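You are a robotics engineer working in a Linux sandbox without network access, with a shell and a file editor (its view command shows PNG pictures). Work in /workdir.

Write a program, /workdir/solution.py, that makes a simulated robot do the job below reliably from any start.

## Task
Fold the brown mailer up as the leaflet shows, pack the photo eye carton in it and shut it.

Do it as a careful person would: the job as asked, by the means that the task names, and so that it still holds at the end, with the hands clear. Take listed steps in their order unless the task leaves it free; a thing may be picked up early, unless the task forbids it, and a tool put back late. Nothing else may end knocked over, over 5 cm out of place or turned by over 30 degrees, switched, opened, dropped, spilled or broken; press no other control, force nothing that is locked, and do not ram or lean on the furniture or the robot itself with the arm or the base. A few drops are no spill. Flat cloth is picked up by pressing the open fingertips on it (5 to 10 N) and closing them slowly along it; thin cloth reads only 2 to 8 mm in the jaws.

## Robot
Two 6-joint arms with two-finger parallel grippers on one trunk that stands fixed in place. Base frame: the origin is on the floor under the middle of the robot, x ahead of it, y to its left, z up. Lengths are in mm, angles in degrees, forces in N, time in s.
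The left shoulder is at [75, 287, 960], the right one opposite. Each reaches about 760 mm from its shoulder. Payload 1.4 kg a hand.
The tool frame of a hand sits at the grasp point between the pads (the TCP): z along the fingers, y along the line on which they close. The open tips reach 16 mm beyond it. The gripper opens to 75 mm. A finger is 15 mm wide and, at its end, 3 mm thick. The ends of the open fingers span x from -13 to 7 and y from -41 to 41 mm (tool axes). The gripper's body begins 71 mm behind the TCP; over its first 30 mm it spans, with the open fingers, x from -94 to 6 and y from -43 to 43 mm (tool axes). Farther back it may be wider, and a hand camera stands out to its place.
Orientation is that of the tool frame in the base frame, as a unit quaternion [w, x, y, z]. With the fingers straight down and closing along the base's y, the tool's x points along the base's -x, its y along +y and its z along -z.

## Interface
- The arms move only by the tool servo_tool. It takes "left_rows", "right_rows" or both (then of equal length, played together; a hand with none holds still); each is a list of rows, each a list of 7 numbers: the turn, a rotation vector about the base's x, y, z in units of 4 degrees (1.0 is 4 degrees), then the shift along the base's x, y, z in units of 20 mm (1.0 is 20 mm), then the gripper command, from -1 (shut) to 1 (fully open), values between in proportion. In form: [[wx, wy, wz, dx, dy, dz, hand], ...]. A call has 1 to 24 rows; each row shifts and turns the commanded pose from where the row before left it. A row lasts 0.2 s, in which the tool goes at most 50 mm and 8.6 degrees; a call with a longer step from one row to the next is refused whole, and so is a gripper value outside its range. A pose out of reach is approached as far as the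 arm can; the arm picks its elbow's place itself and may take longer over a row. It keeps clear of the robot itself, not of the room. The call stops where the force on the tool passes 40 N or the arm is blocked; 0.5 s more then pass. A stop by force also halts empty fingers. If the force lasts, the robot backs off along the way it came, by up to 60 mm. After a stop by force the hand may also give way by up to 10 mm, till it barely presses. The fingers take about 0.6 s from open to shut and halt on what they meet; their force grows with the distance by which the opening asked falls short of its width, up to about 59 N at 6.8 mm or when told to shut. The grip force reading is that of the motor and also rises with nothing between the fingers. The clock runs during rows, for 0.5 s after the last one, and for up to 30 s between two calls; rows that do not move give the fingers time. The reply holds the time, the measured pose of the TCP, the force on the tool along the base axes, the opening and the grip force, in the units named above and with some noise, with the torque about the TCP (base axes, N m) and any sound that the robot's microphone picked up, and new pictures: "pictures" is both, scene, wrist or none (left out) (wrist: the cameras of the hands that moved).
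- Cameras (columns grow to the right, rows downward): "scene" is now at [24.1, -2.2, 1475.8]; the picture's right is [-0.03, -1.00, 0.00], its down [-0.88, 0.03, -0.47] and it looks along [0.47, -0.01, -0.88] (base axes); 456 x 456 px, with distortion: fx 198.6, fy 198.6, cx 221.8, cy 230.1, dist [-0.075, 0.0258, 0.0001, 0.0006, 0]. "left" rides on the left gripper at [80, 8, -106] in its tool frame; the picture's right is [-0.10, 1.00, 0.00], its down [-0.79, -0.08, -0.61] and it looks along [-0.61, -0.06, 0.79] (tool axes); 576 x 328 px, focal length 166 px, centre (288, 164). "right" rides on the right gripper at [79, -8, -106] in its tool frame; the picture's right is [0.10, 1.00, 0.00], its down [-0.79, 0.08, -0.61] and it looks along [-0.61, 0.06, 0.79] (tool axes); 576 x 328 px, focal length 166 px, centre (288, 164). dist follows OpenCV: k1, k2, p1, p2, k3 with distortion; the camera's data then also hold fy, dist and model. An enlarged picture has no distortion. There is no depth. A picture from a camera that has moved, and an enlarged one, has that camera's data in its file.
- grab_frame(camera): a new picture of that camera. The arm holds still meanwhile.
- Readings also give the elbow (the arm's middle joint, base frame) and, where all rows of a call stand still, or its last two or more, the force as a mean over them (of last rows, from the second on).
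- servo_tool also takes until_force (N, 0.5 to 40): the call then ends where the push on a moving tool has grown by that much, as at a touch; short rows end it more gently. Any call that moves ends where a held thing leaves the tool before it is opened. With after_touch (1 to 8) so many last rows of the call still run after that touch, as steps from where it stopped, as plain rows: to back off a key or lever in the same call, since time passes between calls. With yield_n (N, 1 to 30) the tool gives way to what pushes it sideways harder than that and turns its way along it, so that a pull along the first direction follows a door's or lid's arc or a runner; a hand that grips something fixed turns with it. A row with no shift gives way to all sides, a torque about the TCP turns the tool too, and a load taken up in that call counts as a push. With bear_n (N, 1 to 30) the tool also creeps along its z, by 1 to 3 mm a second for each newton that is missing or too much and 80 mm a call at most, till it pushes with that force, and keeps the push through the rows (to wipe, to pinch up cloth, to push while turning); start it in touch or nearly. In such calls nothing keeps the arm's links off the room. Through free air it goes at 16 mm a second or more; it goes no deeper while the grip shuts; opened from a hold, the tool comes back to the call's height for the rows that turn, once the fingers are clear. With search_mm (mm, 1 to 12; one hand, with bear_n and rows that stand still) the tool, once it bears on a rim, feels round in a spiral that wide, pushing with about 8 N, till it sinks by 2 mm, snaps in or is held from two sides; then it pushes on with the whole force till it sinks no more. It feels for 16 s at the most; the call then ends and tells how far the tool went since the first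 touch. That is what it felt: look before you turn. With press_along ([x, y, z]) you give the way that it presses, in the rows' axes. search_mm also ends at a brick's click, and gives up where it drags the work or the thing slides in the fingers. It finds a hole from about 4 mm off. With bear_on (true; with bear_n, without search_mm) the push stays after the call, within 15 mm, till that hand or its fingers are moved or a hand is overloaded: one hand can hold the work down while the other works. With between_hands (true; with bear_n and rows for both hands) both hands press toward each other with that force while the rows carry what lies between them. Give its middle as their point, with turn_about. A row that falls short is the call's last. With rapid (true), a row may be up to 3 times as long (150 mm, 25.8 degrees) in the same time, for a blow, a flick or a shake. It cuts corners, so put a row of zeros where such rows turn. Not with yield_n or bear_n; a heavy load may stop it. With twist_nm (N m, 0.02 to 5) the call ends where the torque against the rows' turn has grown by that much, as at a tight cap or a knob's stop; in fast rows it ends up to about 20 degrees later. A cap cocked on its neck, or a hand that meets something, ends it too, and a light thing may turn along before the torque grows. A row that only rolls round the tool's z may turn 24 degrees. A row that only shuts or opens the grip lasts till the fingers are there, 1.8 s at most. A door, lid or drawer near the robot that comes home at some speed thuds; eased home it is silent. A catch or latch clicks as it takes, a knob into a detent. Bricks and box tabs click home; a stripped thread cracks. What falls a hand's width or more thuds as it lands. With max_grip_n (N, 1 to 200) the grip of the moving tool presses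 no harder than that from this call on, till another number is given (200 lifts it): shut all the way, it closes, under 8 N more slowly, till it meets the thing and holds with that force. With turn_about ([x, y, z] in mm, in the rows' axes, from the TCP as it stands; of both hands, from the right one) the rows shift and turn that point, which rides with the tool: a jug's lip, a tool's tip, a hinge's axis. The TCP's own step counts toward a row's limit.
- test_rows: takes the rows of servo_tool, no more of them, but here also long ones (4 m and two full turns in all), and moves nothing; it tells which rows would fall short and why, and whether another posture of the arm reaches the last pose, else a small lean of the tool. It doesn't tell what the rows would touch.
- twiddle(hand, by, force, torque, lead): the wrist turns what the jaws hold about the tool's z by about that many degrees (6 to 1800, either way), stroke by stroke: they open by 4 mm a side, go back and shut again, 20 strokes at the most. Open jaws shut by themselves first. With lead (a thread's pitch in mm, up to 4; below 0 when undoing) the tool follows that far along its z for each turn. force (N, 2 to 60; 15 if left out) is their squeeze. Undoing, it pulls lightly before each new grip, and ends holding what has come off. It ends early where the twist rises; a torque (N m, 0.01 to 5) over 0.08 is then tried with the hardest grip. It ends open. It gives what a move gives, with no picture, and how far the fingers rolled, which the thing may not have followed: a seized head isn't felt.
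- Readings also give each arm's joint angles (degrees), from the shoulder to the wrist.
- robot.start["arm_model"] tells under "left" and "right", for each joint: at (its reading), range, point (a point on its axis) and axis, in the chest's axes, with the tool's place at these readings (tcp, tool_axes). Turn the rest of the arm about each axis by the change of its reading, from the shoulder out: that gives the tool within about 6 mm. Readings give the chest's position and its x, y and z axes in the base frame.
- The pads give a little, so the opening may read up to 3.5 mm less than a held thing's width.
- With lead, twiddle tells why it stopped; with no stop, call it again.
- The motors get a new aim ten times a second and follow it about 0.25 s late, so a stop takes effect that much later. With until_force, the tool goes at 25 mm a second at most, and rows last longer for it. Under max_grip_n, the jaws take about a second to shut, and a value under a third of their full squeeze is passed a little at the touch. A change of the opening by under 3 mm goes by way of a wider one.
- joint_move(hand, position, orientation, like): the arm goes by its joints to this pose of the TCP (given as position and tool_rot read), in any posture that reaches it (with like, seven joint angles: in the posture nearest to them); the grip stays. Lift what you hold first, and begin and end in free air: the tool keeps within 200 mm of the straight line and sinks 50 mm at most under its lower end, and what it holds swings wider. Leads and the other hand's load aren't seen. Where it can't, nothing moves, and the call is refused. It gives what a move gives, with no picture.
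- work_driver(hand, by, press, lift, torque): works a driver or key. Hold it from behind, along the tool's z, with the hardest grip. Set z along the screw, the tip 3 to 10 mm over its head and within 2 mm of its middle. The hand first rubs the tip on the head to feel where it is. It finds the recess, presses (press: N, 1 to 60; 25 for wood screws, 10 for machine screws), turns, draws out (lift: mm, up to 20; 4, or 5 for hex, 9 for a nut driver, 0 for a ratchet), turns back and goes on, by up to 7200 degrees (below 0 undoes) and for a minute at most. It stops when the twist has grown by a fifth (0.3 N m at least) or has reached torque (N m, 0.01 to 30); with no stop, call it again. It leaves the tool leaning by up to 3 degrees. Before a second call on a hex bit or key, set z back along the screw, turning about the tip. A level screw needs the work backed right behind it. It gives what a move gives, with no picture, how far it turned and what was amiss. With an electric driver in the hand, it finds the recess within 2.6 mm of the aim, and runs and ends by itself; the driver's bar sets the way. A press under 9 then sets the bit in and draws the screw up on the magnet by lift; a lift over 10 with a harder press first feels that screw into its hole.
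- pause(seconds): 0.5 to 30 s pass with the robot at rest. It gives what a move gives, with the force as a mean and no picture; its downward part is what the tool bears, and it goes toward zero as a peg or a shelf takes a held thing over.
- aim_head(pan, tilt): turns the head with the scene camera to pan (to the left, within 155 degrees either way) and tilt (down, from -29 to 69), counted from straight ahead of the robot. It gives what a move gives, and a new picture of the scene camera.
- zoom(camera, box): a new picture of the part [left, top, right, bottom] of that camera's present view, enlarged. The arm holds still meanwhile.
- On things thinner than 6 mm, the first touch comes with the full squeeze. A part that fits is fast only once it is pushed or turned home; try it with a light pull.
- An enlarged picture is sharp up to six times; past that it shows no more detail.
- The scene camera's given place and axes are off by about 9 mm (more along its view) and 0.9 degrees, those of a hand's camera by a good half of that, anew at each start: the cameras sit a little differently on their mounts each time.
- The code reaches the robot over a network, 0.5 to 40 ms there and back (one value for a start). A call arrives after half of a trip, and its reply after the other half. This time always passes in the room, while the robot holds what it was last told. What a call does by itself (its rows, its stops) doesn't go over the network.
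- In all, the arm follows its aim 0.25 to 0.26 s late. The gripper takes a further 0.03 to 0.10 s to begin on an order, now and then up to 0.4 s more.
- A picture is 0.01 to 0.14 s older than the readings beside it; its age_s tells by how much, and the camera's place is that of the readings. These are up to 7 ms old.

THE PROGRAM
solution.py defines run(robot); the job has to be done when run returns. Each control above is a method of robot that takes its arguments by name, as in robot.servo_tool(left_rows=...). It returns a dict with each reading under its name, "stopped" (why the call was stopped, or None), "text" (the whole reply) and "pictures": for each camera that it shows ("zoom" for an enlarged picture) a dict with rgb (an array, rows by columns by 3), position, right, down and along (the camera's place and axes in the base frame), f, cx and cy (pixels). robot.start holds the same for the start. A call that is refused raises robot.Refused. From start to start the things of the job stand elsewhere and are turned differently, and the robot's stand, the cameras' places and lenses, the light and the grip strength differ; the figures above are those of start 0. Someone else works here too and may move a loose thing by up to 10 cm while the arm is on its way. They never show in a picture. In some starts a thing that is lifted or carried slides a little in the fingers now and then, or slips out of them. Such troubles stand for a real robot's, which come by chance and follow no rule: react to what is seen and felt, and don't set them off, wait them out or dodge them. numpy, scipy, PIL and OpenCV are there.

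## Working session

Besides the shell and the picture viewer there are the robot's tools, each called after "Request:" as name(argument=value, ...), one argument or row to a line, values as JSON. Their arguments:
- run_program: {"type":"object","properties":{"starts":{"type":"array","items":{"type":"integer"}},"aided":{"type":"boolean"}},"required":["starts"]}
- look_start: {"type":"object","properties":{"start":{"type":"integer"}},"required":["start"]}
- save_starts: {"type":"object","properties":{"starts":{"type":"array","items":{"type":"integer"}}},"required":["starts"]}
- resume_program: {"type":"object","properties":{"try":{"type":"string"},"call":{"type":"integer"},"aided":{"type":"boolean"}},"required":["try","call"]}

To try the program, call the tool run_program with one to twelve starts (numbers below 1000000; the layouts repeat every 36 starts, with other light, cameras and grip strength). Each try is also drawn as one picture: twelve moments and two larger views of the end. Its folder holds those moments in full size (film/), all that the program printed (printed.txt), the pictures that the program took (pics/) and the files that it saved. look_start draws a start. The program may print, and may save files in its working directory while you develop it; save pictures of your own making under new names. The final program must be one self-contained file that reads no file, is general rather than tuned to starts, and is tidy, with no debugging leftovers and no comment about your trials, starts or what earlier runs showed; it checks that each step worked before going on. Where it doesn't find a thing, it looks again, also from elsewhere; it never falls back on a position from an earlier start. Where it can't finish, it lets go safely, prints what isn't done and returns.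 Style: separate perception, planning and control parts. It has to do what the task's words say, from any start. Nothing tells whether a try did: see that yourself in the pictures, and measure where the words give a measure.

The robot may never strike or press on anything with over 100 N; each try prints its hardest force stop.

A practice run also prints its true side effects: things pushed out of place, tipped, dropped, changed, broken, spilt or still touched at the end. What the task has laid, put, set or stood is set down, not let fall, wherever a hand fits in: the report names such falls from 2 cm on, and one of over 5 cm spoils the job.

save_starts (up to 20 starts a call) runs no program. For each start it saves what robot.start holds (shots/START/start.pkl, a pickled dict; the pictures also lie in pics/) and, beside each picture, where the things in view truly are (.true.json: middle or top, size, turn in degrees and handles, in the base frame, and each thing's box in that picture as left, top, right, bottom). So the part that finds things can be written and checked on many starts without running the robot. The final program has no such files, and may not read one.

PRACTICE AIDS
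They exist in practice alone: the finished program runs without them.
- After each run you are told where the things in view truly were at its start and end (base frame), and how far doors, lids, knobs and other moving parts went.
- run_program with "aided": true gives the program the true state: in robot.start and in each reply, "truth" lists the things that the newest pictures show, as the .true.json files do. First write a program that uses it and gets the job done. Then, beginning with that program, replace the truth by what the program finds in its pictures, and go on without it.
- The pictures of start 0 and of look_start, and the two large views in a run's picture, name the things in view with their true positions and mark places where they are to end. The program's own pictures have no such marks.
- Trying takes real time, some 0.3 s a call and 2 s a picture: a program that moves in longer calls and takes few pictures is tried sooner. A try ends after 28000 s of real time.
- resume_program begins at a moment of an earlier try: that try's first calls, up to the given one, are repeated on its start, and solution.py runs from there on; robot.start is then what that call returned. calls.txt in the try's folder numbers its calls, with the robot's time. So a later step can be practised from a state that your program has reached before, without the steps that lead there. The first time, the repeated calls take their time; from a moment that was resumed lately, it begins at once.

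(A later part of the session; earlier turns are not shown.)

```bash
cd /workdir && wc -l src/*.py && cat src/e_strokes.py
```

```text
   107 src/a_geom.py
   167 src/b_card.py
   139 src/c_arm.py
   362 src/d_see.py
   575 src/e_strokes.py
   273 src/f_places.py
   223 src/g_ctl.py
   457 src/h_job.py
  2303 total


# ---------------------------------------------------------------------- planning: the strokes
# Strokes are written in the mailer's frame as for the right hand. The left hand plays them
# mirrored, so that x points to each hand's own side. A lean is the tool's tilt toward x, its
# tilt toward y and the heading of its own x.

Goal = namedtuple('Goal', 'tip rot opening force')
Stroke = namedtuple('Stroke', 'paths speed spin settle track', defaults=(20, 6, None, None))
Grip = namedtuple('Grip', 'x y slant side')   # a pinch on the front wall
SCOOP_GRIP = Grip(62, -82, 15, -1)
HOLD_GRIP = {'left': Grip(48, -82, 36, 1), 'right': Grip(62, -82, 36, 1)}
LID_HINGE = vec(12, 55.3, 54.4)
TUCK_SLANT = 33


def stroke(hand, *goals, **manner):
    return Stroke({hand: goals}, **manner)


def load(force=(0, 0, 0), moment=(0, 0, 0), arm=(0, 0, 0)):
    return np.r_[force, moment + np.cross(arm, force)].astype(float)


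def leaning(toward_x, toward_y, heading):
    back = unit(vec(sin(toward_x) / cos(toward_x), sin(toward_y) / cos(toward_y), 1))
    tilt = turn(unit(np.cross(EZ, back)), np.degrees(np.arccos(min(back[2], 1))))
    return tilt @ axes(-EZ, vec(cos(heading), sin(heading), 0))


def at(tip, lean, opening=0, force=(0, 0, 0)):
    return Goal(vec(*tip), leaning(*lean), opening, load(force))


def on_panel(name, angles, spot):
    rot, shift = panel_poses(angles)[name]
    return shift + rot @ vec(*spot)


def pinch(name, angles, spot, slant, side, opening=0):
    """The fingers on both faces of a panel, slanting away from its outward direction."""
    rot, shift = panel_poses(angles)[name]
    outward = vec(*PANELS[name].outward, 0)
    along = np.cross(EZ, outward)
    back, across = outward * cos(slant) + along * sin(slant), along * cos(slant) - outward * sin(slant)
    return Goal(shift + rot @ vec(*spot, 0), rot @ axes(-back, across * side), opening, NO_FORCE)


def moved(goal, *shift):
    return goal._replace(tip=goal.tip + vec(*shift))


def drawn_back(goal, distance):
    return goal._replace(tip=goal.tip - goal.rot[:, 2] * distance)


def partway(start, end, share):
    return Goal(start.tip + (end.tip - start.tip) * share, blend(start.rot, end.rot, share),
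                start.opening + (end.opening - start.opening) * share, start.force + (end.force - start.force) * share)


def swung(goal, rot, pivot):
    return goal._replace(tip=pivot + rot @ (goal.tip - pivot), rot=rot @ goal.rot)


def mirror(goal):
    flip = vec(-1, 1, 1)
    return Goal(flip * goal.tip, flip[:, None] * goal.rot * vec(1, -1, 1), goal.opening, goal.force * np.r_[flip, -flip])


def to_world(goal, place, hand):
    goal = goal if hand == 'right' else mirror(goal)
    return Goal(place.world(goal.tip), place.rot @ goal.rot, goal.opening, (goal.force.reshape(2, 3) @ place.rot.T).ravel())


def to_own(goal, place, hand):
    goal = Goal(place.local(goal.tip), place.rot.T @ goal.rot, goal.opening, (goal.force.reshape(2, 3) @ place.rot).ravel())
    return goal if hand == 'right' else mirror(goal)


def placed(strokes, place):
    for item in strokes:
        yield item._replace(paths={hand: [to_world(goal, place, hand) for goal in goals]
                                   for hand, goals in item.paths.items()})


def hand_gap(goal, points):
    """About how far each point is from the fingers, the gripper's body and the camera."""
    x, y, z = ((points - goal.tip) @ goal.rot).T
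    depth, aside = -z, np.abs(y) - goal.opening / 2
    finger = np.max([-depth, depth - 90, x - 7, 0.71 * (-x - 8 - depth), -aside, 0.95 * (aside - 3 - 0.32 * depth)], 0)
    body = np.max([85 - depth, depth - 190, x - 7, -x - 94, np.abs(y) - 48], 0)
    camera = np.max([np.abs(depth - 130) - 18, -x, x - 100, np.abs(y) - 22], 0)
    return np.min([finger, body, camera], 0)


def hold_down(hand, spot, lean, force=18, height=80):
    yield stroke(hand, at((*spot, height), lean), at((*spot, 14), lean), speed=25, settle=2)
    yield stroke(hand, at((*spot, 2), lean), speed=6)
    yield stroke(hand, at((*spot, 2), lean, 0, (0, 0, -force)))


def let_up(hand, spot, lean):
    yield stroke(hand, at((*spot, 2), lean), at((*spot, 12), lean))


def front_grip(grip, angle, down=0, opening=0, back=0):
    goal = pinch('front', {'front': angle}, (grip.x, grip.y - back), grip.slant, grip.side, opening)
    return goal._replace(force=load((0, 0, -down)))


def take_front(hand, grip, angle):
    yield stroke(hand, front_grip(grip, angle, 0, 40, 60), front_grip(grip, angle, 0, 40, 40), settle=2)
    yield stroke(hand, front_grip(grip, angle, 0, 40), speed=10)
    yield stroke(hand, front_grip(grip, angle))


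def leave_front(hand, grip, angle=90):
    yield stroke(hand, front_grip(grip, angle), front_grip(grip, angle, 0, 24))
    above = front_grip(grip, angle, 0, 24, 45)
    yield stroke(hand, above, moved(above, 30, 0, 20))


def carry(hand, hold, route):
    """Slide the mailer by its front wall; these strokes are in the base frame."""
    yield stroke(hand, *[to_world(moved(hold, 0, 0, 4), place, hand) for place in route], speed=8, spin=3)
    yield stroke(hand, to_world(hold._replace(force=load(-6 * EZ)), route[-1], hand), speed=3)


SCOOP_HOLD = (30, -30), (22, 8, 0)
PITCH_HOLD = (40, 86), (27, 25, 25)
FLOOR_HOLD = (38, 15), (28, -7, 0)


def scoop_front(grip=SCOOP_GRIP, tilt=35):
    """Put a finger under the front wall where it overhangs the table, raise it and pinch it."""
    down, inward = vec(0, sin(tilt), -cos(tilt)), vec(0, cos(tilt), sin(tilt))

    def under(angle, depth, opening, force=0.0, gap=0):
        rim = on_panel('front', {'front': angle}, (grip.x, -109.3 - gap, -HALF))
        return Goal(rim + down * depth + inward * opening / 2, front_grip(grip, 90 - tilt).rot, opening,
                    load(force * (inward + 0.3 * vec(0, sin(angle), cos(angle)))))

    yield from hold_down('left', *SCOOP_HOLD)
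    yield stroke('right', under(0, -60, 75, gap=12), under(0, -10, 75, gap=12), speed=35, settle=1.5)
    yield stroke('right', under(0, 18, 75, gap=10), under(0, 18, 75), speed=6)
    rise = [under(*row) for row in ((6, 18, 75, 1.3), (12, 18, 75, 2.5), (20, 19, 75, 3), (28, 20, 70, 3),
                                    (36, 22, 60, 3), (45, 25, 45, 3), (53, 30, 24, 3.5))]
    yield stroke('right', *rise, speed=5)
    yield stroke('right', front_grip(grip, 55, 0, 10, -3)._replace(force=0.6 * rise[-1].force),
                 *[front_grip(grip, 55, back=-3)] * 3)
    yield from let_up('left', *SCOOP_HOLD)
    yield stroke('left', at((40, 0, 60), SCOOP_HOLD[1]), at((130, 70, 90), (30, 10, 10)), speed=25)


def pitch_floor(grip, top=88):
    """Break the back crease: the left hand holds the back wall flat while the right stands the floor up."""
    def pitched(front, pitch, down=0.0, peak=0):
        rot, pivot = turn(EX, -pitch), vec(0, 56.5, HALF)
        goal = swung(front_grip(grip, front), rot, pivot)
        moment, hinge = crease_moment('front', front, 55), pivot + rot @ vec(62, -113, 0)
        lift = (crease_moment('back', pitch, peak) - moment + 14 * cos(pitch)) / 113
        return goal._replace(force=load(rot @ vec(0, down, lift), -moment * EX, hinge - goal.tip))

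    yield from hold_down('left', *PITCH_HOLD, height=50)
    yield stroke('right', *[pitched(55 - 0.8 * p, p, 1.5) for p in (5, 15, 30, 45, 60, 75, top)], speed=10)
    yield stroke('right', pitched(0, 70, 1, top), pitched(20, 46, 1, top), speed=15)
    yield from let_up('left', *PITCH_HOLD)
    yield stroke('left', at((150, 90, 100), (35, 10, 25)), speed=25)
    yield stroke('right', *[pitched(*row)._replace(force=NO_FORCE) for row in ((30, 35), (43, 20), (55, 5))],
                 front_grip(grip, 62, 2), front_grip(grip, 70, 5), speed=12)


BACK_ROWS = np.array([row for row in np.vstack([RIM[:, :3], GRID]) if hangs_on(NAMES[int(row[0])], 'back')])
WALL_LEANS = {'back': ((18, 22, -35), (5, 2, -30)), 'front': ((20, -20, -40), (22, -10, -25))}


def clear_of_back(goal, angle, way):
    """The goal, shifted along a way till the hand just clears the back wall and the lid."""
    points = card_points({'back': angle}, BACK_ROWS, -HALF)
    for _ in range(90):
        if hand_gap(goal, points).min() >= -0.3:
            break
        goal = moved(goal, *way)
    return goal


def behind_back(angle, radius, lean, moment):
    push = moment / radius * vec(0, -sin(angle) - 0.35 * cos(angle), cos(angle) - 0.35 * sin(angle))
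    goal = at(on_panel('back', {'back': angle}, (68, 56.5 + radius, -4.5)), lean, 0, push)
    return clear_of_back(goal, angle, (0, sin(angle), -cos(angle)))


def against_holder(grip, rows, hand='left', speed=10):
    """A hand goes through goals while the other, on the front wall, takes up their push."""
    holds = []
    for goal, angle in rows:
        hold, push = front_grip(grip, angle, 6), mirror(goal)
        holds.append(hold._replace(force=hold.force - load(push.force[:3] * LEVEL, arm=(push.tip - hold.tip) * LEVEL)))
    return Stroke({hand: [goal for goal, _ in rows], OTHER[hand]: holds}, speed=speed)


def push_back_over(grip, start):
    """Reach under the lid and push the back wall up and over the floor."""
    def under(angle, depth, toward_y, force=0.5):
        tip = 74, 46 + 154 * cos(angle), HALF + 154 * sin(angle) - depth
        return clear_of_back(at(tip, (36, toward_y, -85), 0, (0, -force, 0)), angle, EY)

    start = np.clip(start, 22, 68)
    entry = moved(under(start, 40, -4, 0), 0, 20, 0)
    way = [moved(entry, 100, -60, 105), moved(entry, 75, -10, 70), moved(entry, 45, 0, 20), entry]
    yield Stroke({'left': way, 'right': [front_grip(grip, 92, 6)]})
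    rows = [(start, 40, -4)] + [row for row in ((42, 38, -2), (55, 36, 0), (68, 36, 8)) if row[0] > start + 3]
    yield against_holder(grip, [(under(*row), 92) for row in rows])
    for rows in (((76, 95, (35, 26, -70), 80, 92), (82, 66, (33, 38, -50), 110, 92), (95, 52, (32, 42, -35), 150, 88)),
                 ((108, 48, (28, 38, -35), 170, 75), (120, 47, (24, 32, -35), 170, 60), (134, 47, (18, 22, -35), 185, 52))):
        yield against_holder(grip, [(behind_back(*row[:4]), row[4]) for row in rows])


def crush_wall(hand, wall, tip, presses, meanwhile=()):
    """Press a wall that lies over the floor nearly flat, so that it will spring back to upright."""
    way, (first, second) = PANELS[wall].outward[1], WALL_LEANS[wall]
    arm = tip[1] * way - 56.5, tip[2] - HALF
    radius = np.hypot(*arm)

    def press(angle, force, lean=second, inward=0.2):
        spot = tip[0], way * (56.5 + radius * cos(angle)), HALF + radius * sin(angle)
        return at(spot, lean, 0, (0, -way * force * inward, -force))

    yield stroke(hand, press(bearing(arm) + 4, 8, first, 0.15), speed=5)
    yield from meanwhile
    yield stroke(hand, press(138, 12, first), press(141, 14), speed=5, spin=3)
    yield stroke(hand, *[press(*row) for row in presses], speed=5)
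    yield stroke(hand, press(143, 8, inward=0.1), press(138, 7, first, 0.1), speed=5, spin=3)


def crush_back(grip, tip):
    """The right hand makes room while the back wall is crushed, and holds again as it comes up."""
    def away(grip):
        off = front_grip(grip, 48, 0, 30, 34)
        return front_grip(grip, 48, 0, 30, -2), off, moved(off, 110, 25, 20)

    yield stroke('right', against_holder(grip, [(behind_back(134, 47, (18, 22, -35), 185), 48)]).paths['right'][0])
    yield from crush_wall('left', 'back', tip, [(147, 20), (160, 32), (160, 32)], [stroke('right', *away(grip))])
    grip = SCOOP_GRIP
    yield stroke('right', *away(grip)[::-1], speed=15)
    yield stroke('right', front_grip(grip, 48))
    yield stroke('right', front_grip(grip, 48, 6))
    rows = ((130, 47, (18, 22, -35), 90, 48), (118, 48, (24, 26, -40), 60, 55), (104, 50, (28, 28, -55), 30, 70),
            (90, 56, (33, 22, -72), 0, 85), (76, 60, (36, 22, -80), 0, 92))
    yield against_holder(grip, [(behind_back(*row[:4]), row[4]) for row in rows])
    yield stroke('left', at((160, 95, 80), (30, 15, -80)), at((150, 5, 125), (20, 0, -70)))


def before_front(angle, force=0.0, radius=46, gap=5):
    tip = on_panel('front', {'front': angle}, (80, -56.5 - radius, -gap))
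    return at(tip, WALL_LEANS['front'][0], 0, (0, force * sin(angle), force * cos(angle)))


def push_front_over(grip):
    yield stroke('right', front_grip(grip, 100, 6), spin=5)
    yield stroke('right', front_grip(grip, 60, 4))
    yield stroke('left', at((100, 12, 100), FLOOR_HOLD[1]))
    yield from hold_down('left', *FLOOR_HOLD, force=30, height=65)
    yield stroke('right', front_grip(grip, 58), front_grip(grip, 58, 0, 20), front_grip(grip, 58, 0, 20, 45))
    yield stroke('right', before_front(58, 0, 85, 25), before_front(58, 0, 45, 20), speed=15, settle=1.5)
    yield stroke('right', before_front(75, 1), before_front(100, 2), track=8)
    yield stroke('right', before_front(120, 3), before_front(133, 3.5, gap=3), track=6)


def crush_front(tip):
    yield from crush_wall('right', 'front', tip, [(146, 18)])
    yield stroke('right', before_front(120, 1), before_front(100), before_front(88, gap=12),
                 before_front(88, 0, 80, 12), speed=8)
    yield from let_up('left', *FLOOR_HOLD)
    yield stroke('left', at((60, 0, 75), FLOOR_HOLD[1]), at((150, 0, 90), FLOOR_HOLD[1]))


BEHIND, BEFORE, BESIDE = (42, 0, -80), (27, 8, 10), (38, 0, 0)


def fold_ears(hand, front_ear=-10, height=25):
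    """Bend each ear in with a fingertip, then push both far in with the open fingers."""
    def ear(way, angle, lean, radius=42, gap=9):
        return at((90 + radius * cos(angle) + gap * sin(angle),
                   way * (56.5 - radius * sin(angle) + gap * cos(angle)), height), lean)

    def both(x, opening, force=0.0):
        return at((x, 0, height), BESIDE, opening, (-force, 0, 0.2 * force))

    yield stroke(hand, at((175, 50, 70), BEHIND), at((170, 105, 40), BEHIND), at((133, 105, height), BEHIND),
                 speed=25, settle=2.5)
    yield stroke(hand, *[ear(1, a, BEHIND, r) for a, r in ((0, 44), (30, 42), (60, 40), (85, 38))], speed=8)
    start = min(front_ear, -5) - 18
    first = ear(-1, start, BEFORE, 48, 11)
    yield stroke(hand, at((150, 0, height + 15), BEHIND), at((150, -45, 64), BEFORE), moved(first, 8, 0, 36), first)
    sweep = (start / 2, 45, 7), (0, 44, 6), (30, 42, 7), (60, 40, 9), (85, 38, 11)
    yield stroke(hand, *[ear(-1, a, BEFORE, r, gap) for a, r, gap in sweep], speed=8)
    yield stroke(hand, both(155, 0), both(155, 75), settle=2)
    yield stroke(hand, both(125, 75, 1.5), both(103, 62, 4.5), speed=7)
    yield stroke(hand, both(85, 68, 4), both(66, 75, 2.5), speed=7)
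    yield stroke(hand, both(100, 66), both(135, 66), speed=10)
    yield stroke(hand, at((255, 30, 110), (30, 10, -90)), speed=25)


def roll_box(holder, grip, top=52):
    """Break the crease of the far side wall by rolling the box onto it."""
    pivot = vec(-93, 0, HALF)

    def rolled(angle):
        goal = swung(front_grip(grip, 90), turn(EY, -angle), pivot)
        return goal._replace(force=load(-EZ, -110 * EY, pivot - goal.tip))

    yield stroke(holder, *[rolled(top * s) for s in (0.1, 0.25, 0.5, 0.75, 1)], speed=10)
    yield stroke(holder, *[rolled(top * s) for s in (0.75, 0.5, 0.25)], front_grip(grip, 90, 2),
                 front_grip(grip, 87, 8), speed=12)


def raise_side(hand):
    def behind(angle, lean, y=8, radius=94):
        return at((93 + radius * cos(angle) + 5 * sin(angle), y, HALF + radius * sin(angle) - 5 * cos(angle)), lean)

    under = 45, 10, -98
    yield stroke(hand, at((228, 8, 80), under), at((218, 8, 15), under), settle=2.5)
    yield stroke(hand, at((186, 8, 20), under), at((180, 8, 40), under), speed=10)
    yield stroke(hand, behind(38, under, radius=90), behind(55, (43, 8, -98)), behind(75, (35, 2, -96)),
                 behind(90, (22, -5, -95), 0), speed=10)


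def by_finger(tip, lean, opening=75, finger=-1):
    """The goal at which one of the open fingers has its tip here."""
    goal = at(tip, lean, opening)
    return moved(goal, *(finger * goal.rot[:, 1] * opening / 2))


def stand_lid_up(hand):
    """One finger keeps the side wall up while the other pulls the lid forward, which lowers the back ear."""
    def way(*rows):
        return [by_finger((x, y, 95), lean, opening) for x, y, lean, opening in rows]

    yield stroke(hand, *way((97, 30, (26, 0, -90), 20), (98, 40, (32, 0, -60), 75), (100, 40, (36, 0, -30), 75),
                            (101, 36, (38, 0, -5), 75)), speed=15)
    yield stroke(hand, *way((101, -32, (38, 0, -5), 75)), speed=10)
    yield stroke(hand, *way((101, 18, (38, 0, -5), 75), (100, 15, (36, 0, -30), 75), (100, -15, (36, -5, -40), 75),
                            (98, -15, (30, -10, -75), 30), (97, -16, (22, -14, -92), 0)), speed=15)


def astride(x, z, opening, down=0.0, inward=0.0, tilt=0, y=-6):
    """The fingers on both sides of a side wall, the inner one at x."""
    return at((x + opening / 2, y, z), (tilt, -17, -90), opening, (-inward, 0, -down))


def bend_side_in(hand):
    """Push the inner wall over the ears, and get astride it."""
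    def over(angle, lean):
        return at((93 - 36 * sin(angle) + 5 * cos(angle), -16, 54.5 + 36 * cos(angle) + 5 * sin(angle)), lean)

    yield stroke(hand, over(25, (15, -15, -92)), over(50, (8, -17, -90)), over(70, (0, -17, -90)), speed=8)
    yield stroke(hand, astride(56, 68, 42, 2, 2, y=-12), astride(47, 58, 50, 2, y=-10), speed=6)


def regain_side(hand):
    """Raise a side wall that has sprung open again, and get astride it."""
    def outside(angle, tilt, opening=60):
        return by_finger(on_panel('right outer', {'right outer': angle}, (131, -12, -4)), (tilt, -17, -90), opening, 1)

    start = outside(48, 45)
    yield stroke(hand, moved(start, 70, 0, 70), moved(start, 25, 0, 0), speed=25, settle=2)
    yield stroke(hand, start, outside(72, 42), outside(90, 35), outside(90, 15, 55), speed=7)


def roll_side_in(hand):
    """Push the inner wall down while the outer finger keeps the outer wall up."""
    yield stroke(hand, astride(48, 42, 49, 2, y=-8), astride(56, 28, 41, 1.5, tilt=-2), speed=5)
    yield stroke(hand, astride(65, 20, 33, 1, tilt=-4), speed=4)


def squeeze_side(hand, height):
    """Pinch the foot of the double wall while rising, so that its tabs ride over the floor to their slots."""
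    rows = (72, 1, 26), (79, 2, 19), (85.5, 3, 12), (86.5, 3, 8), (86.5, 3, 8)
    yield stroke(hand, *[astride(x, height + rise, opening, -1, tilt=-5) for x, rise, opening in rows], speed=2)


def rub_side_down(hand, grip, height):
    """Slide down the double wall, first pinching it and then pressing it outward, to draw the tabs into the slots."""
    rows = (0, 8, 8, 2), (4, 8, 18, 4), (7, 8, 27, 6), (7, 8, 14, 6), (7, 12, 14, 6), (14, 12, 12, 6), (14, 12, 2, 0)
    goals = [astride(86.5, max(height - sink, 5), opening, down, -out, -5) for sink, opening, down, out in rows]
    yield against_holder(grip, [(goal, 87) for goal in goals], hand, speed=4)
    yield stroke(hand, astride(78, 12, 24, tilt=-4), astride(74, 21, 26, tilt=-4), speed=4)


def leave_side(hand):
    yield stroke(hand, astride(72, 20, 35), astride(72, 90, 35), at((200, -10, 125), (20, -10, -85), 35))


def press_side_top(hand, force=14):
    yield stroke(hand, at((200, -10, 125), (20, -10, -85)), astride(85.5, 90, 0), astride(85.5, 68, 0), settle=1)
    yield stroke(hand, astride(85.5, 57, 0), speed=4)
    yield stroke(hand, astride(85.5, 56, 0, force, 2))
    yield stroke(hand, astride(85.5, 57, 0), astride(85.5, 90, 0), at((200, -10, 125), (20, -10, -85)), speed=15)


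WALL_HOLD = {'left': at((89, 15, 57), (33, -5, -90)), 'right': at((84, 16, 60), (30, -14, 0))}


def hold_wall(hand, force=24):
    """Hold the tray down by the top of a side wall."""
    hold = WALL_HOLD[hand]
    yield stroke(hand, moved(hold, 90, -30, 70), moved(hold, 45, -20, 50), moved(hold, 0, 0, 10), settle=1)
    yield stroke(hand, hold, speed=4)
    yield stroke(hand, hold._replace(force=load((-0.12 * force, 0, -force))))


def leave_wall(hand):
    hold = WALL_HOLD[hand]
    yield stroke(hand, hold, moved(hold, 0, 0, 13), speed=8)
    yield stroke(hand, moved(hold, 45, -20, 50), moved(hold, 90, -30, 70))


def bend_wing(hand, lid, top=95):
    """Pinch the wing and turn it forward."""
    axis = -panel_poses(lid)['lid'][0][:, 1] * crease_length('right wing')

    def held(angle, opening=0, back=0, moment=0.0):
        goal = pinch('right wing', {**lid, 'right wing': angle}, (109.4, 178), 45, -1, opening)
        return drawn_back(goal, back)._replace(force=load(moment=axis * moment))

    yield stroke(hand, moved(held(0, 50, 30), 45, 0, 0), held(0, 50, 30), speed=25, settle=2)
    yield stroke(hand, held(0, 50), speed=10)
    yield stroke(hand, held(0))
    yield stroke(hand, held(15, moment=1), held(30, moment=0.6),
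                 *[held(a, moment=0.45) for a in np.linspace(30, top, 8)[1:]], speed=5, spin=4)
    rest = 0.58 * top
    yield stroke(hand, *[held(a) for a in np.linspace(top, rest, 4)[1:]])
    yield stroke(hand, held(rest, 16), held(rest, 16, 45), speed=12)


def crush_wing(hand, lid, rest=47):
    """Straddle lid and wing and squeeze them flat, so that the wing will spring back to square."""
    rot = panel_poses(lid)['lid'][0]

    def around(angle, force=0.0, radius=30, out=0, gap=16, width=None):
        opening = (width or radius * sin(angle)) + gap
        goal = pinch('lid', lid, (92.4 + radius * cos(angle) + out, 178), -45, -1, opening)
        return Goal(goal.tip + rot[:, 2] * (opening / 2 - gap), goal.rot, opening,
                    load(rot @ vec(-sin(angle), 0, cos(angle)) * 0.65 * force))

    start = min(rest - 18, 60)
    yield stroke(hand, moved(around(start, out=22), 0, 0, 12), around(start, out=22), settle=2)
    yield stroke(hand, around(start), around((start + 90) / 2, 1, 24), around(90, 2.5, 25), speed=6)
    yield stroke(hand, around(115, 3, 28, gap=14), around(135, 3, 31, gap=9), speed=6)
    yield stroke(hand, around(150, 1, 32, gap=4), *[around(180, 0, 26, gap=1.5, width=6)._replace(opening=3)] * 2, speed=4)
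    yield stroke(hand, around(150, gap=6), around(130, gap=10), around(110), around(90), around(70), speed=6)
    yield stroke(hand, around(70, out=35), speed=15)


def bend_flap(hand, lid, start=0, tool=68, back=-52, fore=10):
    """Pinch the flap, turn it forward, and swing the lid back beneath it to fold it further."""
    def held(tilt, turned, opening=0, out=0, moment=0.0, pull=0.0):
        angles = {'back': lid['back'], 'lid': tilt + 90 - lid['back'], 'flap': turned - tilt}
        goal = drawn_back(pinch('flap', angles, (12, 245.7), -38, -1, opening), out)
        return goal._replace(force=load((0, pull * cos(tilt), pull * sin(tilt)), 154 * moment * EX))

    tilt = lid['back'] + lid['lid'] - 90
    first = tilt + start
    yield stroke(hand, moved(held(tilt, first, 56, 10), 110, 0, 0), held(tilt, first, 56, 10), settle=2)
    yield stroke(hand, held(tilt, first, 56), speed=10)
    yield stroke(hand, held(tilt, first))
    turns = [held(tilt, t, moment=1 if t < 20 else 0.5) for t in (15, 30, 43, 55, tool) if t > first or t == tool]
    yield stroke(hand, *turns, speed=5, spin=4)
    yield stroke(hand, held(tilt - 14, tool, moment=0.5, pull=2),
                 *[held(t, tool, moment=0.6, pull=1.5) for t in np.linspace(-28, back, 3)], speed=6)
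    yield stroke(hand, *[held(t, tool, moment=0.3) for t in np.linspace(back, fore, 6)[1:]], speed=8)
    yield stroke(hand, held(0, 60))
    yield stroke(hand, held(0, 60, 20), held(0, 60, 20, 45), speed=12)


def over_lid(rear, tilt, opening, force=(0, 0, 0)):
    """The open hand across lid and flap, with its rear finger on this spot of the lid."""
    rot = turn(EX, tilt)
    return Goal(rear + rot @ vec(0, -opening / 2, 7 * sin(TUCK_SLANT)),
                rot @ axes(-vec(sin(TUCK_SLANT), 0, cos(TUCK_SLANT)), EX), opening, load(force))


def lower_lid(hand, start, flap):
    """Bring the lid down with the rear finger and curl the flap under it with the front one."""
    def lid_frame(tilt, back=91):
        rot, shift = panel_poses({'back': back, 'lid': tilt + 90 - back})['lid']
        return rot, shift + rot @ vec(LID_HINGE[0], 218.7, 0)

    def pushing(tilt, hand_tilt=0, force=0.0, back=91):
        rot, crease = lid_frame(tilt, back)
        return over_lid(crease + rot @ vec(0, -33, -HALF), hand_tilt, 75, rot[:, 2] * force)

    def curling(tilt, angle, rear, radius, inward):
        rot, crease = lid_frame(tilt)
        rear = crease + rot @ vec(0, -rear, -HALF)
        span = rear - crease - rot @ turn(EX, angle) @ vec(0, radius, -HALF)
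        return over_lid(rear, bearing(span[1:]), np.linalg.norm(span), (0, inward, -0.8))

    if start < 38:
        first = pushing(max(start, 0), back=85)
        yield stroke(hand, moved(first, 0, 10, 50), moved(first, 0, 8, 0), settle=1.5)
        for row in (10, 0, 0.3), (20, 0, 0.5), (35, 0, 0.8), (47, -2, 1), (58, -5, 1):
            if row[0] > start:
                yield stroke(hand, pushing(*row), track=7 if row[0] < 40 else 5)
    else:
        first = curling(start, flap, 33, 37, 0)._replace(force=NO_FORCE)
        yield stroke(hand, moved(first, 90, 0, 50), moved(first, 0, 0, 40), moved(first, 0, 0, 8), settle=1.5)
    yield stroke(hand, curling(58, min(flap, 70), 33, 37, 0), curling(58, 75, 34, 36, 0.3), curling(59, 92, 35, 35, 0.8),
                 curling(60, 110, 36, 35, 1), track=4)


def lid_hold(goal):
    """For a hand across the lid: the lid's tilt, the rear finger's radius and the hand's tilt."""
    hand_tilt = bearing(-goal.rot[1:, 1])
    arm = goal.tip - over_lid(LID_HINGE, hand_tilt, goal.opening).tip
    return bearing((arm[2], -arm[1])) + 1.2, np.hypot(*arm[1:]), hand_tilt


def on_lid(tilt, radius, hand_tilt, opening, force):
    return over_lid(LID_HINGE + radius * vec(0, -sin(tilt - 1.2), cos(tilt - 1.2)), hand_tilt, opening,
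                    force * vec(0, -cos(tilt), -sin(tilt)))


def enter_flap(hand, now, end=71):
    tilt, radius, hand_tilt = lid_hold(now)
    yield stroke(hand, *[on_lid(tilt + (end - tilt) * s, radius, hand_tilt + (end - tilt) * s, now.opening, 1.2)
                         for s in (0.5, 1)], track=3)


def release_flap(hand, now):
    tilt, radius, hand_tilt = lid_hold(now)
    yield stroke(hand, on_lid(tilt + 1, radius, hand_tilt - 8, now.opening + 8, 1.3),
                 on_lid(tilt + 3, radius, hand_tilt - 20, now.opening + 22, 1.5), on_lid(tilt + 7, radius, 2, 68, 1.5), track=4)


def reach_lid(hand, tilt, radius=74):
    above = moved(on_lid(tilt, radius, 0, 68, 0), 0, 0, 10)
    yield stroke(hand, moved(above, 120, 0, 70), moved(above, 20, 0, 45), above, settle=1.5)


def press_lid(hand, radius=74):
    yield stroke(hand, on_lid(86, radius, 0, 68, 2), on_lid(93, radius, 0, 68, 3), track=4)
    shut = on_lid(90, radius, 0, 68, 0)
    yield stroke(hand, shut, moved(shut, 0, 0, 20), speed=4)
    yield stroke(hand, moved(shut, 40, 0, 80), moved(shut, 170, 0, 90))


def raised(goal, height, opening=None):
    return moved(goal, 0, 0, height)._replace(opening=goal.opening if opening is None else opening)


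def grip_carton(grip, width, via):
    """Pick the carton up and carry it low over the table; these strokes are in the base frame."""
    yield stroke('right', raised(grip, 35), settle=2)
    yield stroke('right', grip, speed=8)
    yield stroke('right', *[raised(grip, 0, width - 6)] * 2)
    yield stroke('right', raised(grip, 35, width - 6), raised(via, 0, width - 6), speed=15)


def way_into_tray(drop):
    """From beside the tray, well in front of the lid, to above the carton's place in it."""
    return [moved(drop, 165, -25, 70), moved(drop, 0, -25, 70), raised(drop, 62)]


def lower_carton(way, drop, width):
    yield stroke('right', *[raised(goal, 0, width - 6) for goal in (*way, raised(drop, 55))], speed=15, settle=2.5)
    yield stroke('right', raised(drop, 14, width - 6), speed=10)
    yield stroke('right', raised(drop, 0, width - 6)._replace(force=load(-4 * EZ)), speed=4)


def leave_carton(drop, way=()):
    yield stroke('right', raised(drop, 1))
    yield stroke('right', raised(drop, 62), *way, speed=15)
```

```bash
cd /workdir && cat src/h_job.py
```

```text
# ----------------------------------------------------------------------------------- the job

WORK_AREA = vec(470, 40, TABLE)
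GLANCES = (0, 62), (25, 55), (-25, 55)
LOOSE_CREASES = 'back', 'front', 'left outer', 'right outer'


def require(condition, complaint):
    if not condition:
        raise Failure(complaint)


class Job:
    """The steps of the job. Each one checks its result and can be begun anew with parked hands."""

    def __init__(self, robot):
        self.hands = Hands(robot)
        self.eyes = Eyes(robot, self.hands)
        self.mailer = self.carton = self.planner = self.places = None
        self.holder = self.grip = self.leaning_hand = None
        self.retries = 0
        self.left_to_do = [
            ('find the mailer and the carton', 'survey'), ('learn where the hands are', 'calibrate'),
            ('make room for the work', 'make_room'), ('crease the front and back walls', 'crease_walls'),
            ('stand the back wall up', 'raise_back'), ('stand the front wall up', 'raise_front'),
            *[(f'{text} on the {hand}', step, hand) for hand in HANDS
              for text, step in (('fold the ears in', 'tuck_ears'), ('lock the side wall', 'lock_side'))],
            ('pack the carton', 'pack'), *[(f'fold the {hand} wing', 'fold_wing', hand) for hand in HANDS],
            ('fold the flap', 'fold_flap'), ('shut the lid', 'shut_lid')]

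    def work(self):
        while self.left_to_do:
            self.attempt(*self.left_to_do[0])
            self.left_to_do.pop(0)

    def attempt(self, text, step, *arguments, tries=4):
        for self.retries in range(tries):
            try:
                if self.retries and self.mailer:
                    self.look(search=True)
                return getattr(self, step)(*arguments)
            except Failure as failure:
                print(f'Trouble in the step "{text}": {failure}.')
                self.withdraw()
        raise Failure(text)

    def withdraw(self):
        """Let go of everything and park both hands."""
        for hand in sorted(HANDS, key=lambda hand: hand in (self.holder, self.leaning_hand)):
            for shift in (None, (20, 0, 80), (60, 50 * -SIGN[hand], 40), None):
                try:
                    self.hands.back_off(hand, shift)
                    self.hands.park(hand)
                    break
                except Failure:
                    continue
        self.holder = self.leaning_hand = None

    def play(self, *strokes):
        self.hands.play(placed(chain(*strokes), self.mailer.place))

    def own_tip(self, hand):
        return self.mailer.place.local(self.hands.tip(hand)) * vec(SIGN[hand], 1, 1)

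    # Looking

    def fits(self, expected, doubtful, search):
        """Fits of the mailer's model, ever less trusting: as expected, with loose creases, anywhere near."""
        start, changed = self.mailer.bent(expected), tuple(expected)
        loose = [name for name in NAMES if name.split()[-1] in CREASE_SCAN and name in (*LOOSE_CREASES, *changed, *doubtful)]
        if not search:
            view = self.eyes.scene(np.vstack([start.points(), self.mailer.points()]), 30)
            yield measure_mailer(view, start, changed, doubtful)
            yield measure_mailer(view, self.mailer, changed, loose)
        wide = self.eyes.scene(start.points(), 140)
        for shape, scanned in ((start, doubtful), (self.mailer, loose)):
            shape = search_mailer(wide, shape, 130, np.arange(-45, 46, 5))
            yield measure_mailer(self.eyes.scene(shape.points(), 30), shape, changed, scanned)

    def look(self, expected=None, doubtful=(), search=False):
        """Measure the mailer anew, starting from the expected angles; doubtful creases are scanned."""
        best, top = None, 0.15
        for mailer, quality in self.fits(expected or {}, doubtful, search):
            if quality > top:
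                best, top = mailer, quality + 0.06
            if top > 0.66:
                break
        require(best, 'the mailer does not look as it should')
        self.mailer = best

    def find_blank(self):
        wide = self.eyes.scene(WORK_AREA[None], 520)
        mailer = search_mailer(wide, Mailer(Place(*WORK_AREA[:2], 0), {}), 330, np.arange(-180, 180, 5))
        close = self.eyes.scene(mailer.points(), 45)
        mailer, _ = fit_mailer(close, mailer, {})
        found = locate_camera(close, mailer.place, vec(12, 12, 12, 0.9, 0.9, 0.9))
        if found:
            self.eyes.learn(found[0])
            self.mailer = mailer
        return found

    def find_carton(self):
        """Find the yellow carton: where it was, then on the whole table, then with the head turned."""
        home = self.hands.reply['head pan, tilt']
        for glance in ('near', 'wide', *GLANCES[1:]):
            if glance in GLANCES:
                self.eyes.aim(*glance)
            near = glance == 'near' and self.carton
            view = self.eyes.scene(self.carton.corners(), 130) if near else self.eyes.scene(WORK_AREA[None], 620)
            carton, miss = find_carton(view, view.yellow, last=self.carton)
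            if carton and (not near or miss > 2.5):
                view = self.eyes.scene(carton.corners(), 70)
                carton, miss = find_carton(view, view.yellow, last=self.carton)
            if glance in GLANCES:
                self.eyes.aim(*home)
            if miss < 6:
                self.carton = carton
                return
        raise Failure('the photo eye carton is not to be seen')

    def survey(self):
        self.hands.park(*HANDS)
        for glance in (None, *GLANCES):
            if glance:
                self.eyes.aim(*glance)
            if self.find_blank():
                break
        require(self.mailer, 'the mailer is not to be seen')
        wide = self.eyes.scene(self.mailer.place.world([(0, 0, 0)]) + vec(110, -60, 0), 470)
        edge, (green, _) = find_edge(wide, self.mailer.place), find_carton(wide, wide.green)
        require(edge, 'the edge of the table is not to be seen')
        self.planner = Planner(self.hands.arms, edge, find_leaflet(wide, self.mailer, edge), [green] if green else [])
        self.find_carton()

    def calibrate(self, chosen=slice(None)):
        """Fit each arm's errors to what its camera sees of the flat blank."""
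        for hand, arm in self.hands.arms.items():
            place, sightings = self.mailer.place, []
            for goal in list(self.planner.lookouts(hand, place))[chosen]:
                self.hands.play([stroke(hand, goal, speed=35, spin=7), stroke(hand, goal)])
                view, mount = self.eyes.wrist(hand)
                found = locate_camera(view, place, vec(15, 15, 15, 4, 4, 4))
                if found:
                    weight = np.linalg.inv(np.linalg.cholesky(found[1] + np.diag(vec(0.5, 0.5, 0.4, 0.09, 0.09, 0.08) ** 2)))
                    sightings.append(Sighting(self.hands.joints(hand), self.hands.lead(hand), mount, view.position,
                                              view.rot, weight))
                    arm.learn(arm.sightings + sightings)
            self.hands.play([stroke(hand, raised(self.hands.goal[hand], 70), speed=35)])
            self.hands.park(hand)
            self.look()
            unmoved = np.abs(self.mailer.place.values() - place.values()).max() < 2.5
            arm.sightings += sightings if unmoved else []
            arm.learn(arm.sightings)
            require(len(arm.sightings) >= 4, 'the hand did not get enough views of the blank')

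    # Sliding and holding

    def carton_offset(self):
        """Where the hand's camera sees the carton, from where it is thought to be; None if it is elsewhere."""
        view, _ = self.eyes.wrist('right')
        seen, miss = find_carton(view, view.glaring_yellow, last=self.carton)
        if miss < 15 and abs(wrap(seen.place.yaw - self.carton.place.yaw, 180)) < 14:
            offset = self.carton.place.local(seen.place.origin)
            if (np.abs(offset) < (26, 13, 1)).all():
                return self.carton.place.rot @ (offset * vec(0.4, 1, 0))
        if miss < 5:
            self.carton = seen
        return None

    def slide_carton(self, target):
        outline = self.carton._replace(place=Place(0, 0, 0)).shell() - TABLE * EZ
        route = self.planner.route(outline, self.carton.place, target, [self.mailer])
        paths = {'right': self.planner.pressing('right', route, (0, 0, self.carton.size[2]), 24, [self.mailer], 5)[0]}
        self.hands.hover(paths, 90, 45)
        if self.carton_offset() is None:
            self.hands.hover(paths, 90)
        else:
            self.hands.drag(paths)
            self.carton = self.carton._replace(place=target)
        self.hands.park('right')
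        self.find_carton()

    def make_room(self):
        """Plan the places of the work, and slide the carton aside if it is in their way."""
        for _ in range(3):
            self.places, margin = self.planner.places(self.mailer.place, [self.carton])
            if margin > 0.75:
                return
            places, better = self.planner.places(self.mailer.place, [])
            if better < margin + 0.2:
                return
            self.slide_carton(self.planner.spare_spot(self.carton, self.mailer, self.planner.workroom(places)))
        self.places, _ = self.planner.places(self.mailer.place, [self.carton])

    def slide_to_edge(self):
        """Slide the blank till its front wall overhangs the table."""
        target = self.places['scoop']
        for slack in (0, 0, 1, 2, 3, 4):
            start = self.mailer.place
            overhang = -self.planner.edge.beyond(start.world((SCOOP_GRIP.x, -109.3, 0)))
            miss = np.abs((start.values() - target.values()) * vec(1, 1, 4)).max()
            if -7 - slack < overhang - OVERHANG < 11 + 2 * slack and miss < 18 + 4 * slack:
                return
            route = self.planner.route(card_points(self.mailer.angles, RIM[::4]), start, target, [self.carton])
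            paths = self.planner.drag_blank(route, [self.carton])
            self.hands.hover(paths, 100, 30)
            self.look()
            if np.linalg.norm(self.mailer.place.origin - start.origin) < 12:
                self.hands.drag(paths)
                self.mailer = self.mailer._replace(place=target)
            else:
                self.hands.hover(paths, 100)
            self.hands.park(*HANDS)
            self.look(search=True)
        raise Failure('the blank does not slide to the edge')

    def check_grip(self):
        """Make sure that the holder still pinches the front wall, and note where."""
        rot, shift = panel_poses(self.mailer.angles)['front']
        x, y, z = (self.own_tip(self.holder) - shift) @ rot
        require(0.8 < self.hands.opening(self.holder) < 5 and abs(z) < 12 and -104 < y < -66,
                'the front wall is not between the fingers')
        self.grip = self.grip._replace(x=x, y=y)

    def let_go(self):
        hand = self.holder or self.leaning_hand
        if hand:
            self.play(leave_front(hand, self.grip, self.mailer.angle('front')) if self.holder else leave_wall(hand))
            self.holder = self.leaning_hand = None
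            self.hands.park(hand)

    def pinch_front(self, hand, stage):
        """Get the front wall between the fingers; a flat one is scooped up at the table's edge."""
        self.let_go()
        self.look()
        self.grip, angle = SCOOP_GRIP if stage == 'walls' else HOLD_GRIP[hand], self.mailer.angle('front')
        if angle < 38:
            self.slide_to_edge()
            if abs(self.mailer.angle('back')) + abs(angle) < 5:
                self.calibrate(slice(1, None, 2))
                self.slide_to_edge()
            self.holder = hand
            self.play(scoop_front())
            self.look({'front': 52})
        else:
            self.holder, end = hand, 90 if angle > 70 else angle
            self.play(take_front(hand, self.grip, angle), [stroke(hand, front_grip(self.grip, end, 6))])
            self.look({'front': end})
        self.check_grip()

    def bring(self, stage, hand):
        """Hold the mailer by its front wall at the place of a stage."""
        if self.holder != hand:
            self.pinch_front(hand, stage)
        start, target = self.mailer.place, self.places[stage]
        if np.abs((start.values() - target.values()) * vec(1, 1, 3)).max() > 16:
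            angle = 55 if self.mailer.angle('front') < 75 else 90
            self.hands.park(OTHER[hand])
            hold = front_grip(self.grip, angle)
            outline = card_points(self.mailer.angles, RIM[::4])
            self.hands.play(carry(hand, hold, self.planner.route(outline, start, target, [self.carton], hand, hold)))
            self.mailer = self.mailer._replace(place=target)
            self.look({'front': angle - 1})
            self.check_grip()

    def lean_on(self, hand):
        """Hold the tray by a side wall at its last place."""
        if self.leaning_hand != hand:
            self.let_go()
            self.hands.park(*HANDS)
            self.look()
            self.leaning_hand = hand
            self.play(hold_wall(hand))
            self.look()
            require(abs(self.own_tip(hand)[2] - WALL_HOLD[hand].tip[2]) < 7, 'the hand has missed the side wall')

    # Folding

    def crease_walls(self):
        self.bring('walls', 'right')
        self.play(pitch_floor(self.grip))
        self.look({'front': 70, 'back': 30}, ['back'])
        require(self.mailer.angle('back') > 15, 'the back wall is not creased')
        self.check_grip()

    def raise_back(self):
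        self.bring('walls', 'right')
        self.play(push_back_over(self.grip, self.mailer.angle('back')))
        self.play(crush_back(self.grip, self.own_tip('left')))
        self.look({'front': 92, 'back': 85, 'left back ear': -20, 'right back ear': -20}, ['back'])
        require(self.mailer.angle('back') > 72, 'the back wall does not stand')
        self.check_grip()

    def raise_front(self):
        self.bring('walls', 'right')
        self.play(push_front_over(self.grip))
        self.holder = None
        self.look({'front': 130})
        self.play(crush_front(self.own_tip('right')))
        self.hands.park(*HANDS)
        ears = [f'{hand} front ear' for hand in HANDS]
        self.look({'front': 85, **dict.fromkeys(ears, -12)}, ['front', *ears])
        require(self.mailer.angle('front') > 69, 'the front wall does not stand')

    def tuck_ears(self, hand):
        ears = [f'{hand} {wall} ear' for wall in ('front', 'back')]
        self.bring(hand, OTHER[hand])
        self.play(fold_ears(hand, self.mailer.angle(ears[0])))
        self.look({ear: 80 for ear in ears}, ['back', *ears])
        require(min(map(self.mailer.angle, ears)) > 55, 'an ear sticks out')
        self.check_grip()

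    def lock_side(self, hand):
        outer, clicks = f'{hand} outer', self.hands.clicks
        self.bring(hand, OTHER[hand])
        if self.mailer.angle(outer) < 12:
            self.play(roll_box(self.holder, self.grip))
            self.look({outer: 21}, [outer])
            self.check_grip()
            require(self.mailer.angle(outer) > 12, 'the side wall is not creased')
        if self.mailer.angle(f'{hand} inner') < 30:
            self.play(raise_side(hand), stand_lid_up(hand), bend_side_in(hand))
        else:
            self.play(regain_side(hand))
        self.mailer = self.mailer.bent(side_angles(hand, locked=False))
        self.play(roll_side_in(hand))
        for _ in range(4):
            if self.hands.clicks == clicks:
                self.play(squeeze_side(hand, self.own_tip(hand)[2]))
                self.play(rub_side_down(hand, self.grip, self.own_tip(hand)[2]))
        self.play(leave_side(hand))
        self.look({**side_angles(hand, self.hands.clicks > clicks), 'back': 85}, [outer])
        if self.hands.clicks == clicks and self.mailer.angle(outer) > 80:
            self.play(press_side_top(hand))
            self.look(side_angles(hand, self.hands.clicks > clicks), [outer])
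        require(self.hands.clicks > clicks and self.mailer.angle(outer) > 80, 'the tabs have not clicked home')

    # Packing and shutting

    def carton_is_packed(self):
        view = self.eyes.scene(self.mailer.points(), 30)
        carton, miss = find_carton(view, view.yellow, 2 * HALF)
        return carton and miss < 8 and (np.abs(self.mailer.place.local(carton.corners()))[:, :2] < (92, 62)).all()

    def reach_carton(self):
        """Bring the open hand over the carton; gives the goals to grip it, carry it and set it down."""
        for need in (0.25, 0.1, -0.2, -0.6, -1, -1):
            self.find_carton()
            grip, drop, margin = self.planner.transfer(self.carton, self.mailer)
            via, room = self.planner.carrying(grip, drop, self.mailer)
            if min(margin, room) < need:
                self.slide_carton(self.planner.spare_spot(self.carton, self.mailer, reach=500, clear=60))
                continue
            self.hands.play([stroke('right', raised(grip, 60), speed=30, spin=8, settle=3)])
            offset = self.carton_offset()
            if offset is not None:
                return moved(grip, *offset), via, drop
            self.hands.park('right')
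        raise Failure('the hand does not get at the carton')

    def pack(self):
        def held():
            return self.hands.opening('right') > width - 4.5

        if self.holder:
            self.bring('lid', self.holder)
            self.let_go()
        self.hands.park(*HANDS)
        self.look()
        if self.carton_is_packed():
            return
        grip, via, drop = self.reach_carton()
        drop, width = to_own(drop, self.mailer.place, 'right'), self.carton.size[1]
        way = way_into_tray(drop)
        try:
            self.hands.play(grip_carton(grip, width, via))
            self.look()
            require(held(), 'the carton is not between the fingers')
            self.play(lower_carton(way, drop, width))
            require(self.own_tip('right')[2] < drop.tip[2] + 16, 'the carton does not go down into the tray')
        except Failure:
            if held():
                now = self.hands.anchor('right')._replace(force=NO_FORCE)
                self.hands.play(lower_carton([raised(now, TABLE + 85 - now.tip[2]), raised(via, 30)], grip, width))
                self.hands.play(leave_carton(grip))
            raise
        self.play(leave_carton(drop, way[::-1]))
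        self.hands.park('right')
        self.look()
        require(self.carton_is_packed(), 'the carton does not lie in the tray')

    def lid_angles(self):
        return {name: self.mailer.angle(name) for name in ('back', 'lid')}

    def lid_tilt(self):
        """How far the lid leans forward: 0 when it stands upright, 90 when it is shut."""
        return sum(self.lid_angles().values()) - 90

    def fold_wing(self, hand):
        wing = f'{hand} wing'
        self.lean_on(OTHER[hand])
        self.look(doubtful=[wing])
        if self.mailer.angle(wing) < 25:
            self.play(bend_wing(hand, self.lid_angles()))
        if self.mailer.angle(wing) < 85:
            self.play(crush_wing(hand, self.lid_angles(), max(self.mailer.angle(wing), 47)))
            self.hands.park(hand)
            self.look({wing: 92}, [wing])
        require(self.mailer.angle(wing) > 81 - 2 * self.retries, 'the wing sticks out')

    def fold_flap(self):
        self.lean_on('left')
        self.play(bend_flap('right', self.lid_angles(), max(self.mailer.angle('flap'), 0)))
        self.hands.park('right')
        self.look({'flap': 56, 'lid': 3, 'back': 87}, ['lid'])
        require(self.mailer.angle('flap') > 35, 'the flap is not creased')

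    def prepare_lid(self):
        """After a failure: see how the lid stands, and fold again what has sprung back."""
        self.look(doubtful=['lid', 'flap', *[f'{hand} wing' for hand in HANDS]])
        if self.lid_tilt() < 30:
            for hand in HANDS:
                if self.mailer.angle(f'{hand} wing') < 85:
                    self.fold_wing(hand)
            self.mailer = self.mailer.bent({'flap': np.clip(self.mailer.angle('flap'), 35, 55)})
            self.fold_flap()

    def shut_lid(self):
        def now():
            return to_own(self.hands.anchor('right'), self.mailer.place, 'right')

        if self.retries:
            self.prepare_lid()
        self.lean_on('left')
        if self.lid_tilt() < 66:
            self.play(lower_lid('right', self.lid_tilt(), self.mailer.angle('flap')))
            self.play(enter_flap('right', now()))
            across = now()
            self.play(release_flap('right', across), press_lid('right', lid_hold(across)[1]))
        else:
            self.play(reach_lid('right', self.lid_tilt()), press_lid('right'))
        self.hands.park('right')
        self.let_go()
        self.look({'back': 90, 'lid': 90, 'flap': 90}, ['lid'])
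        require(self.lid_tilt() > 85, 'the lid does not stay shut')


def run(robot):
    job = Job(robot)
    try:
        job.work()
        print('The mailer is folded, packed and shut.')
    except (Failure, robot.Refused) as trouble:
        job.withdraw()
        print(f'Gave up ({trouble}). Not done:', '; '.join(step[0] for step in job.left_to_do))
```

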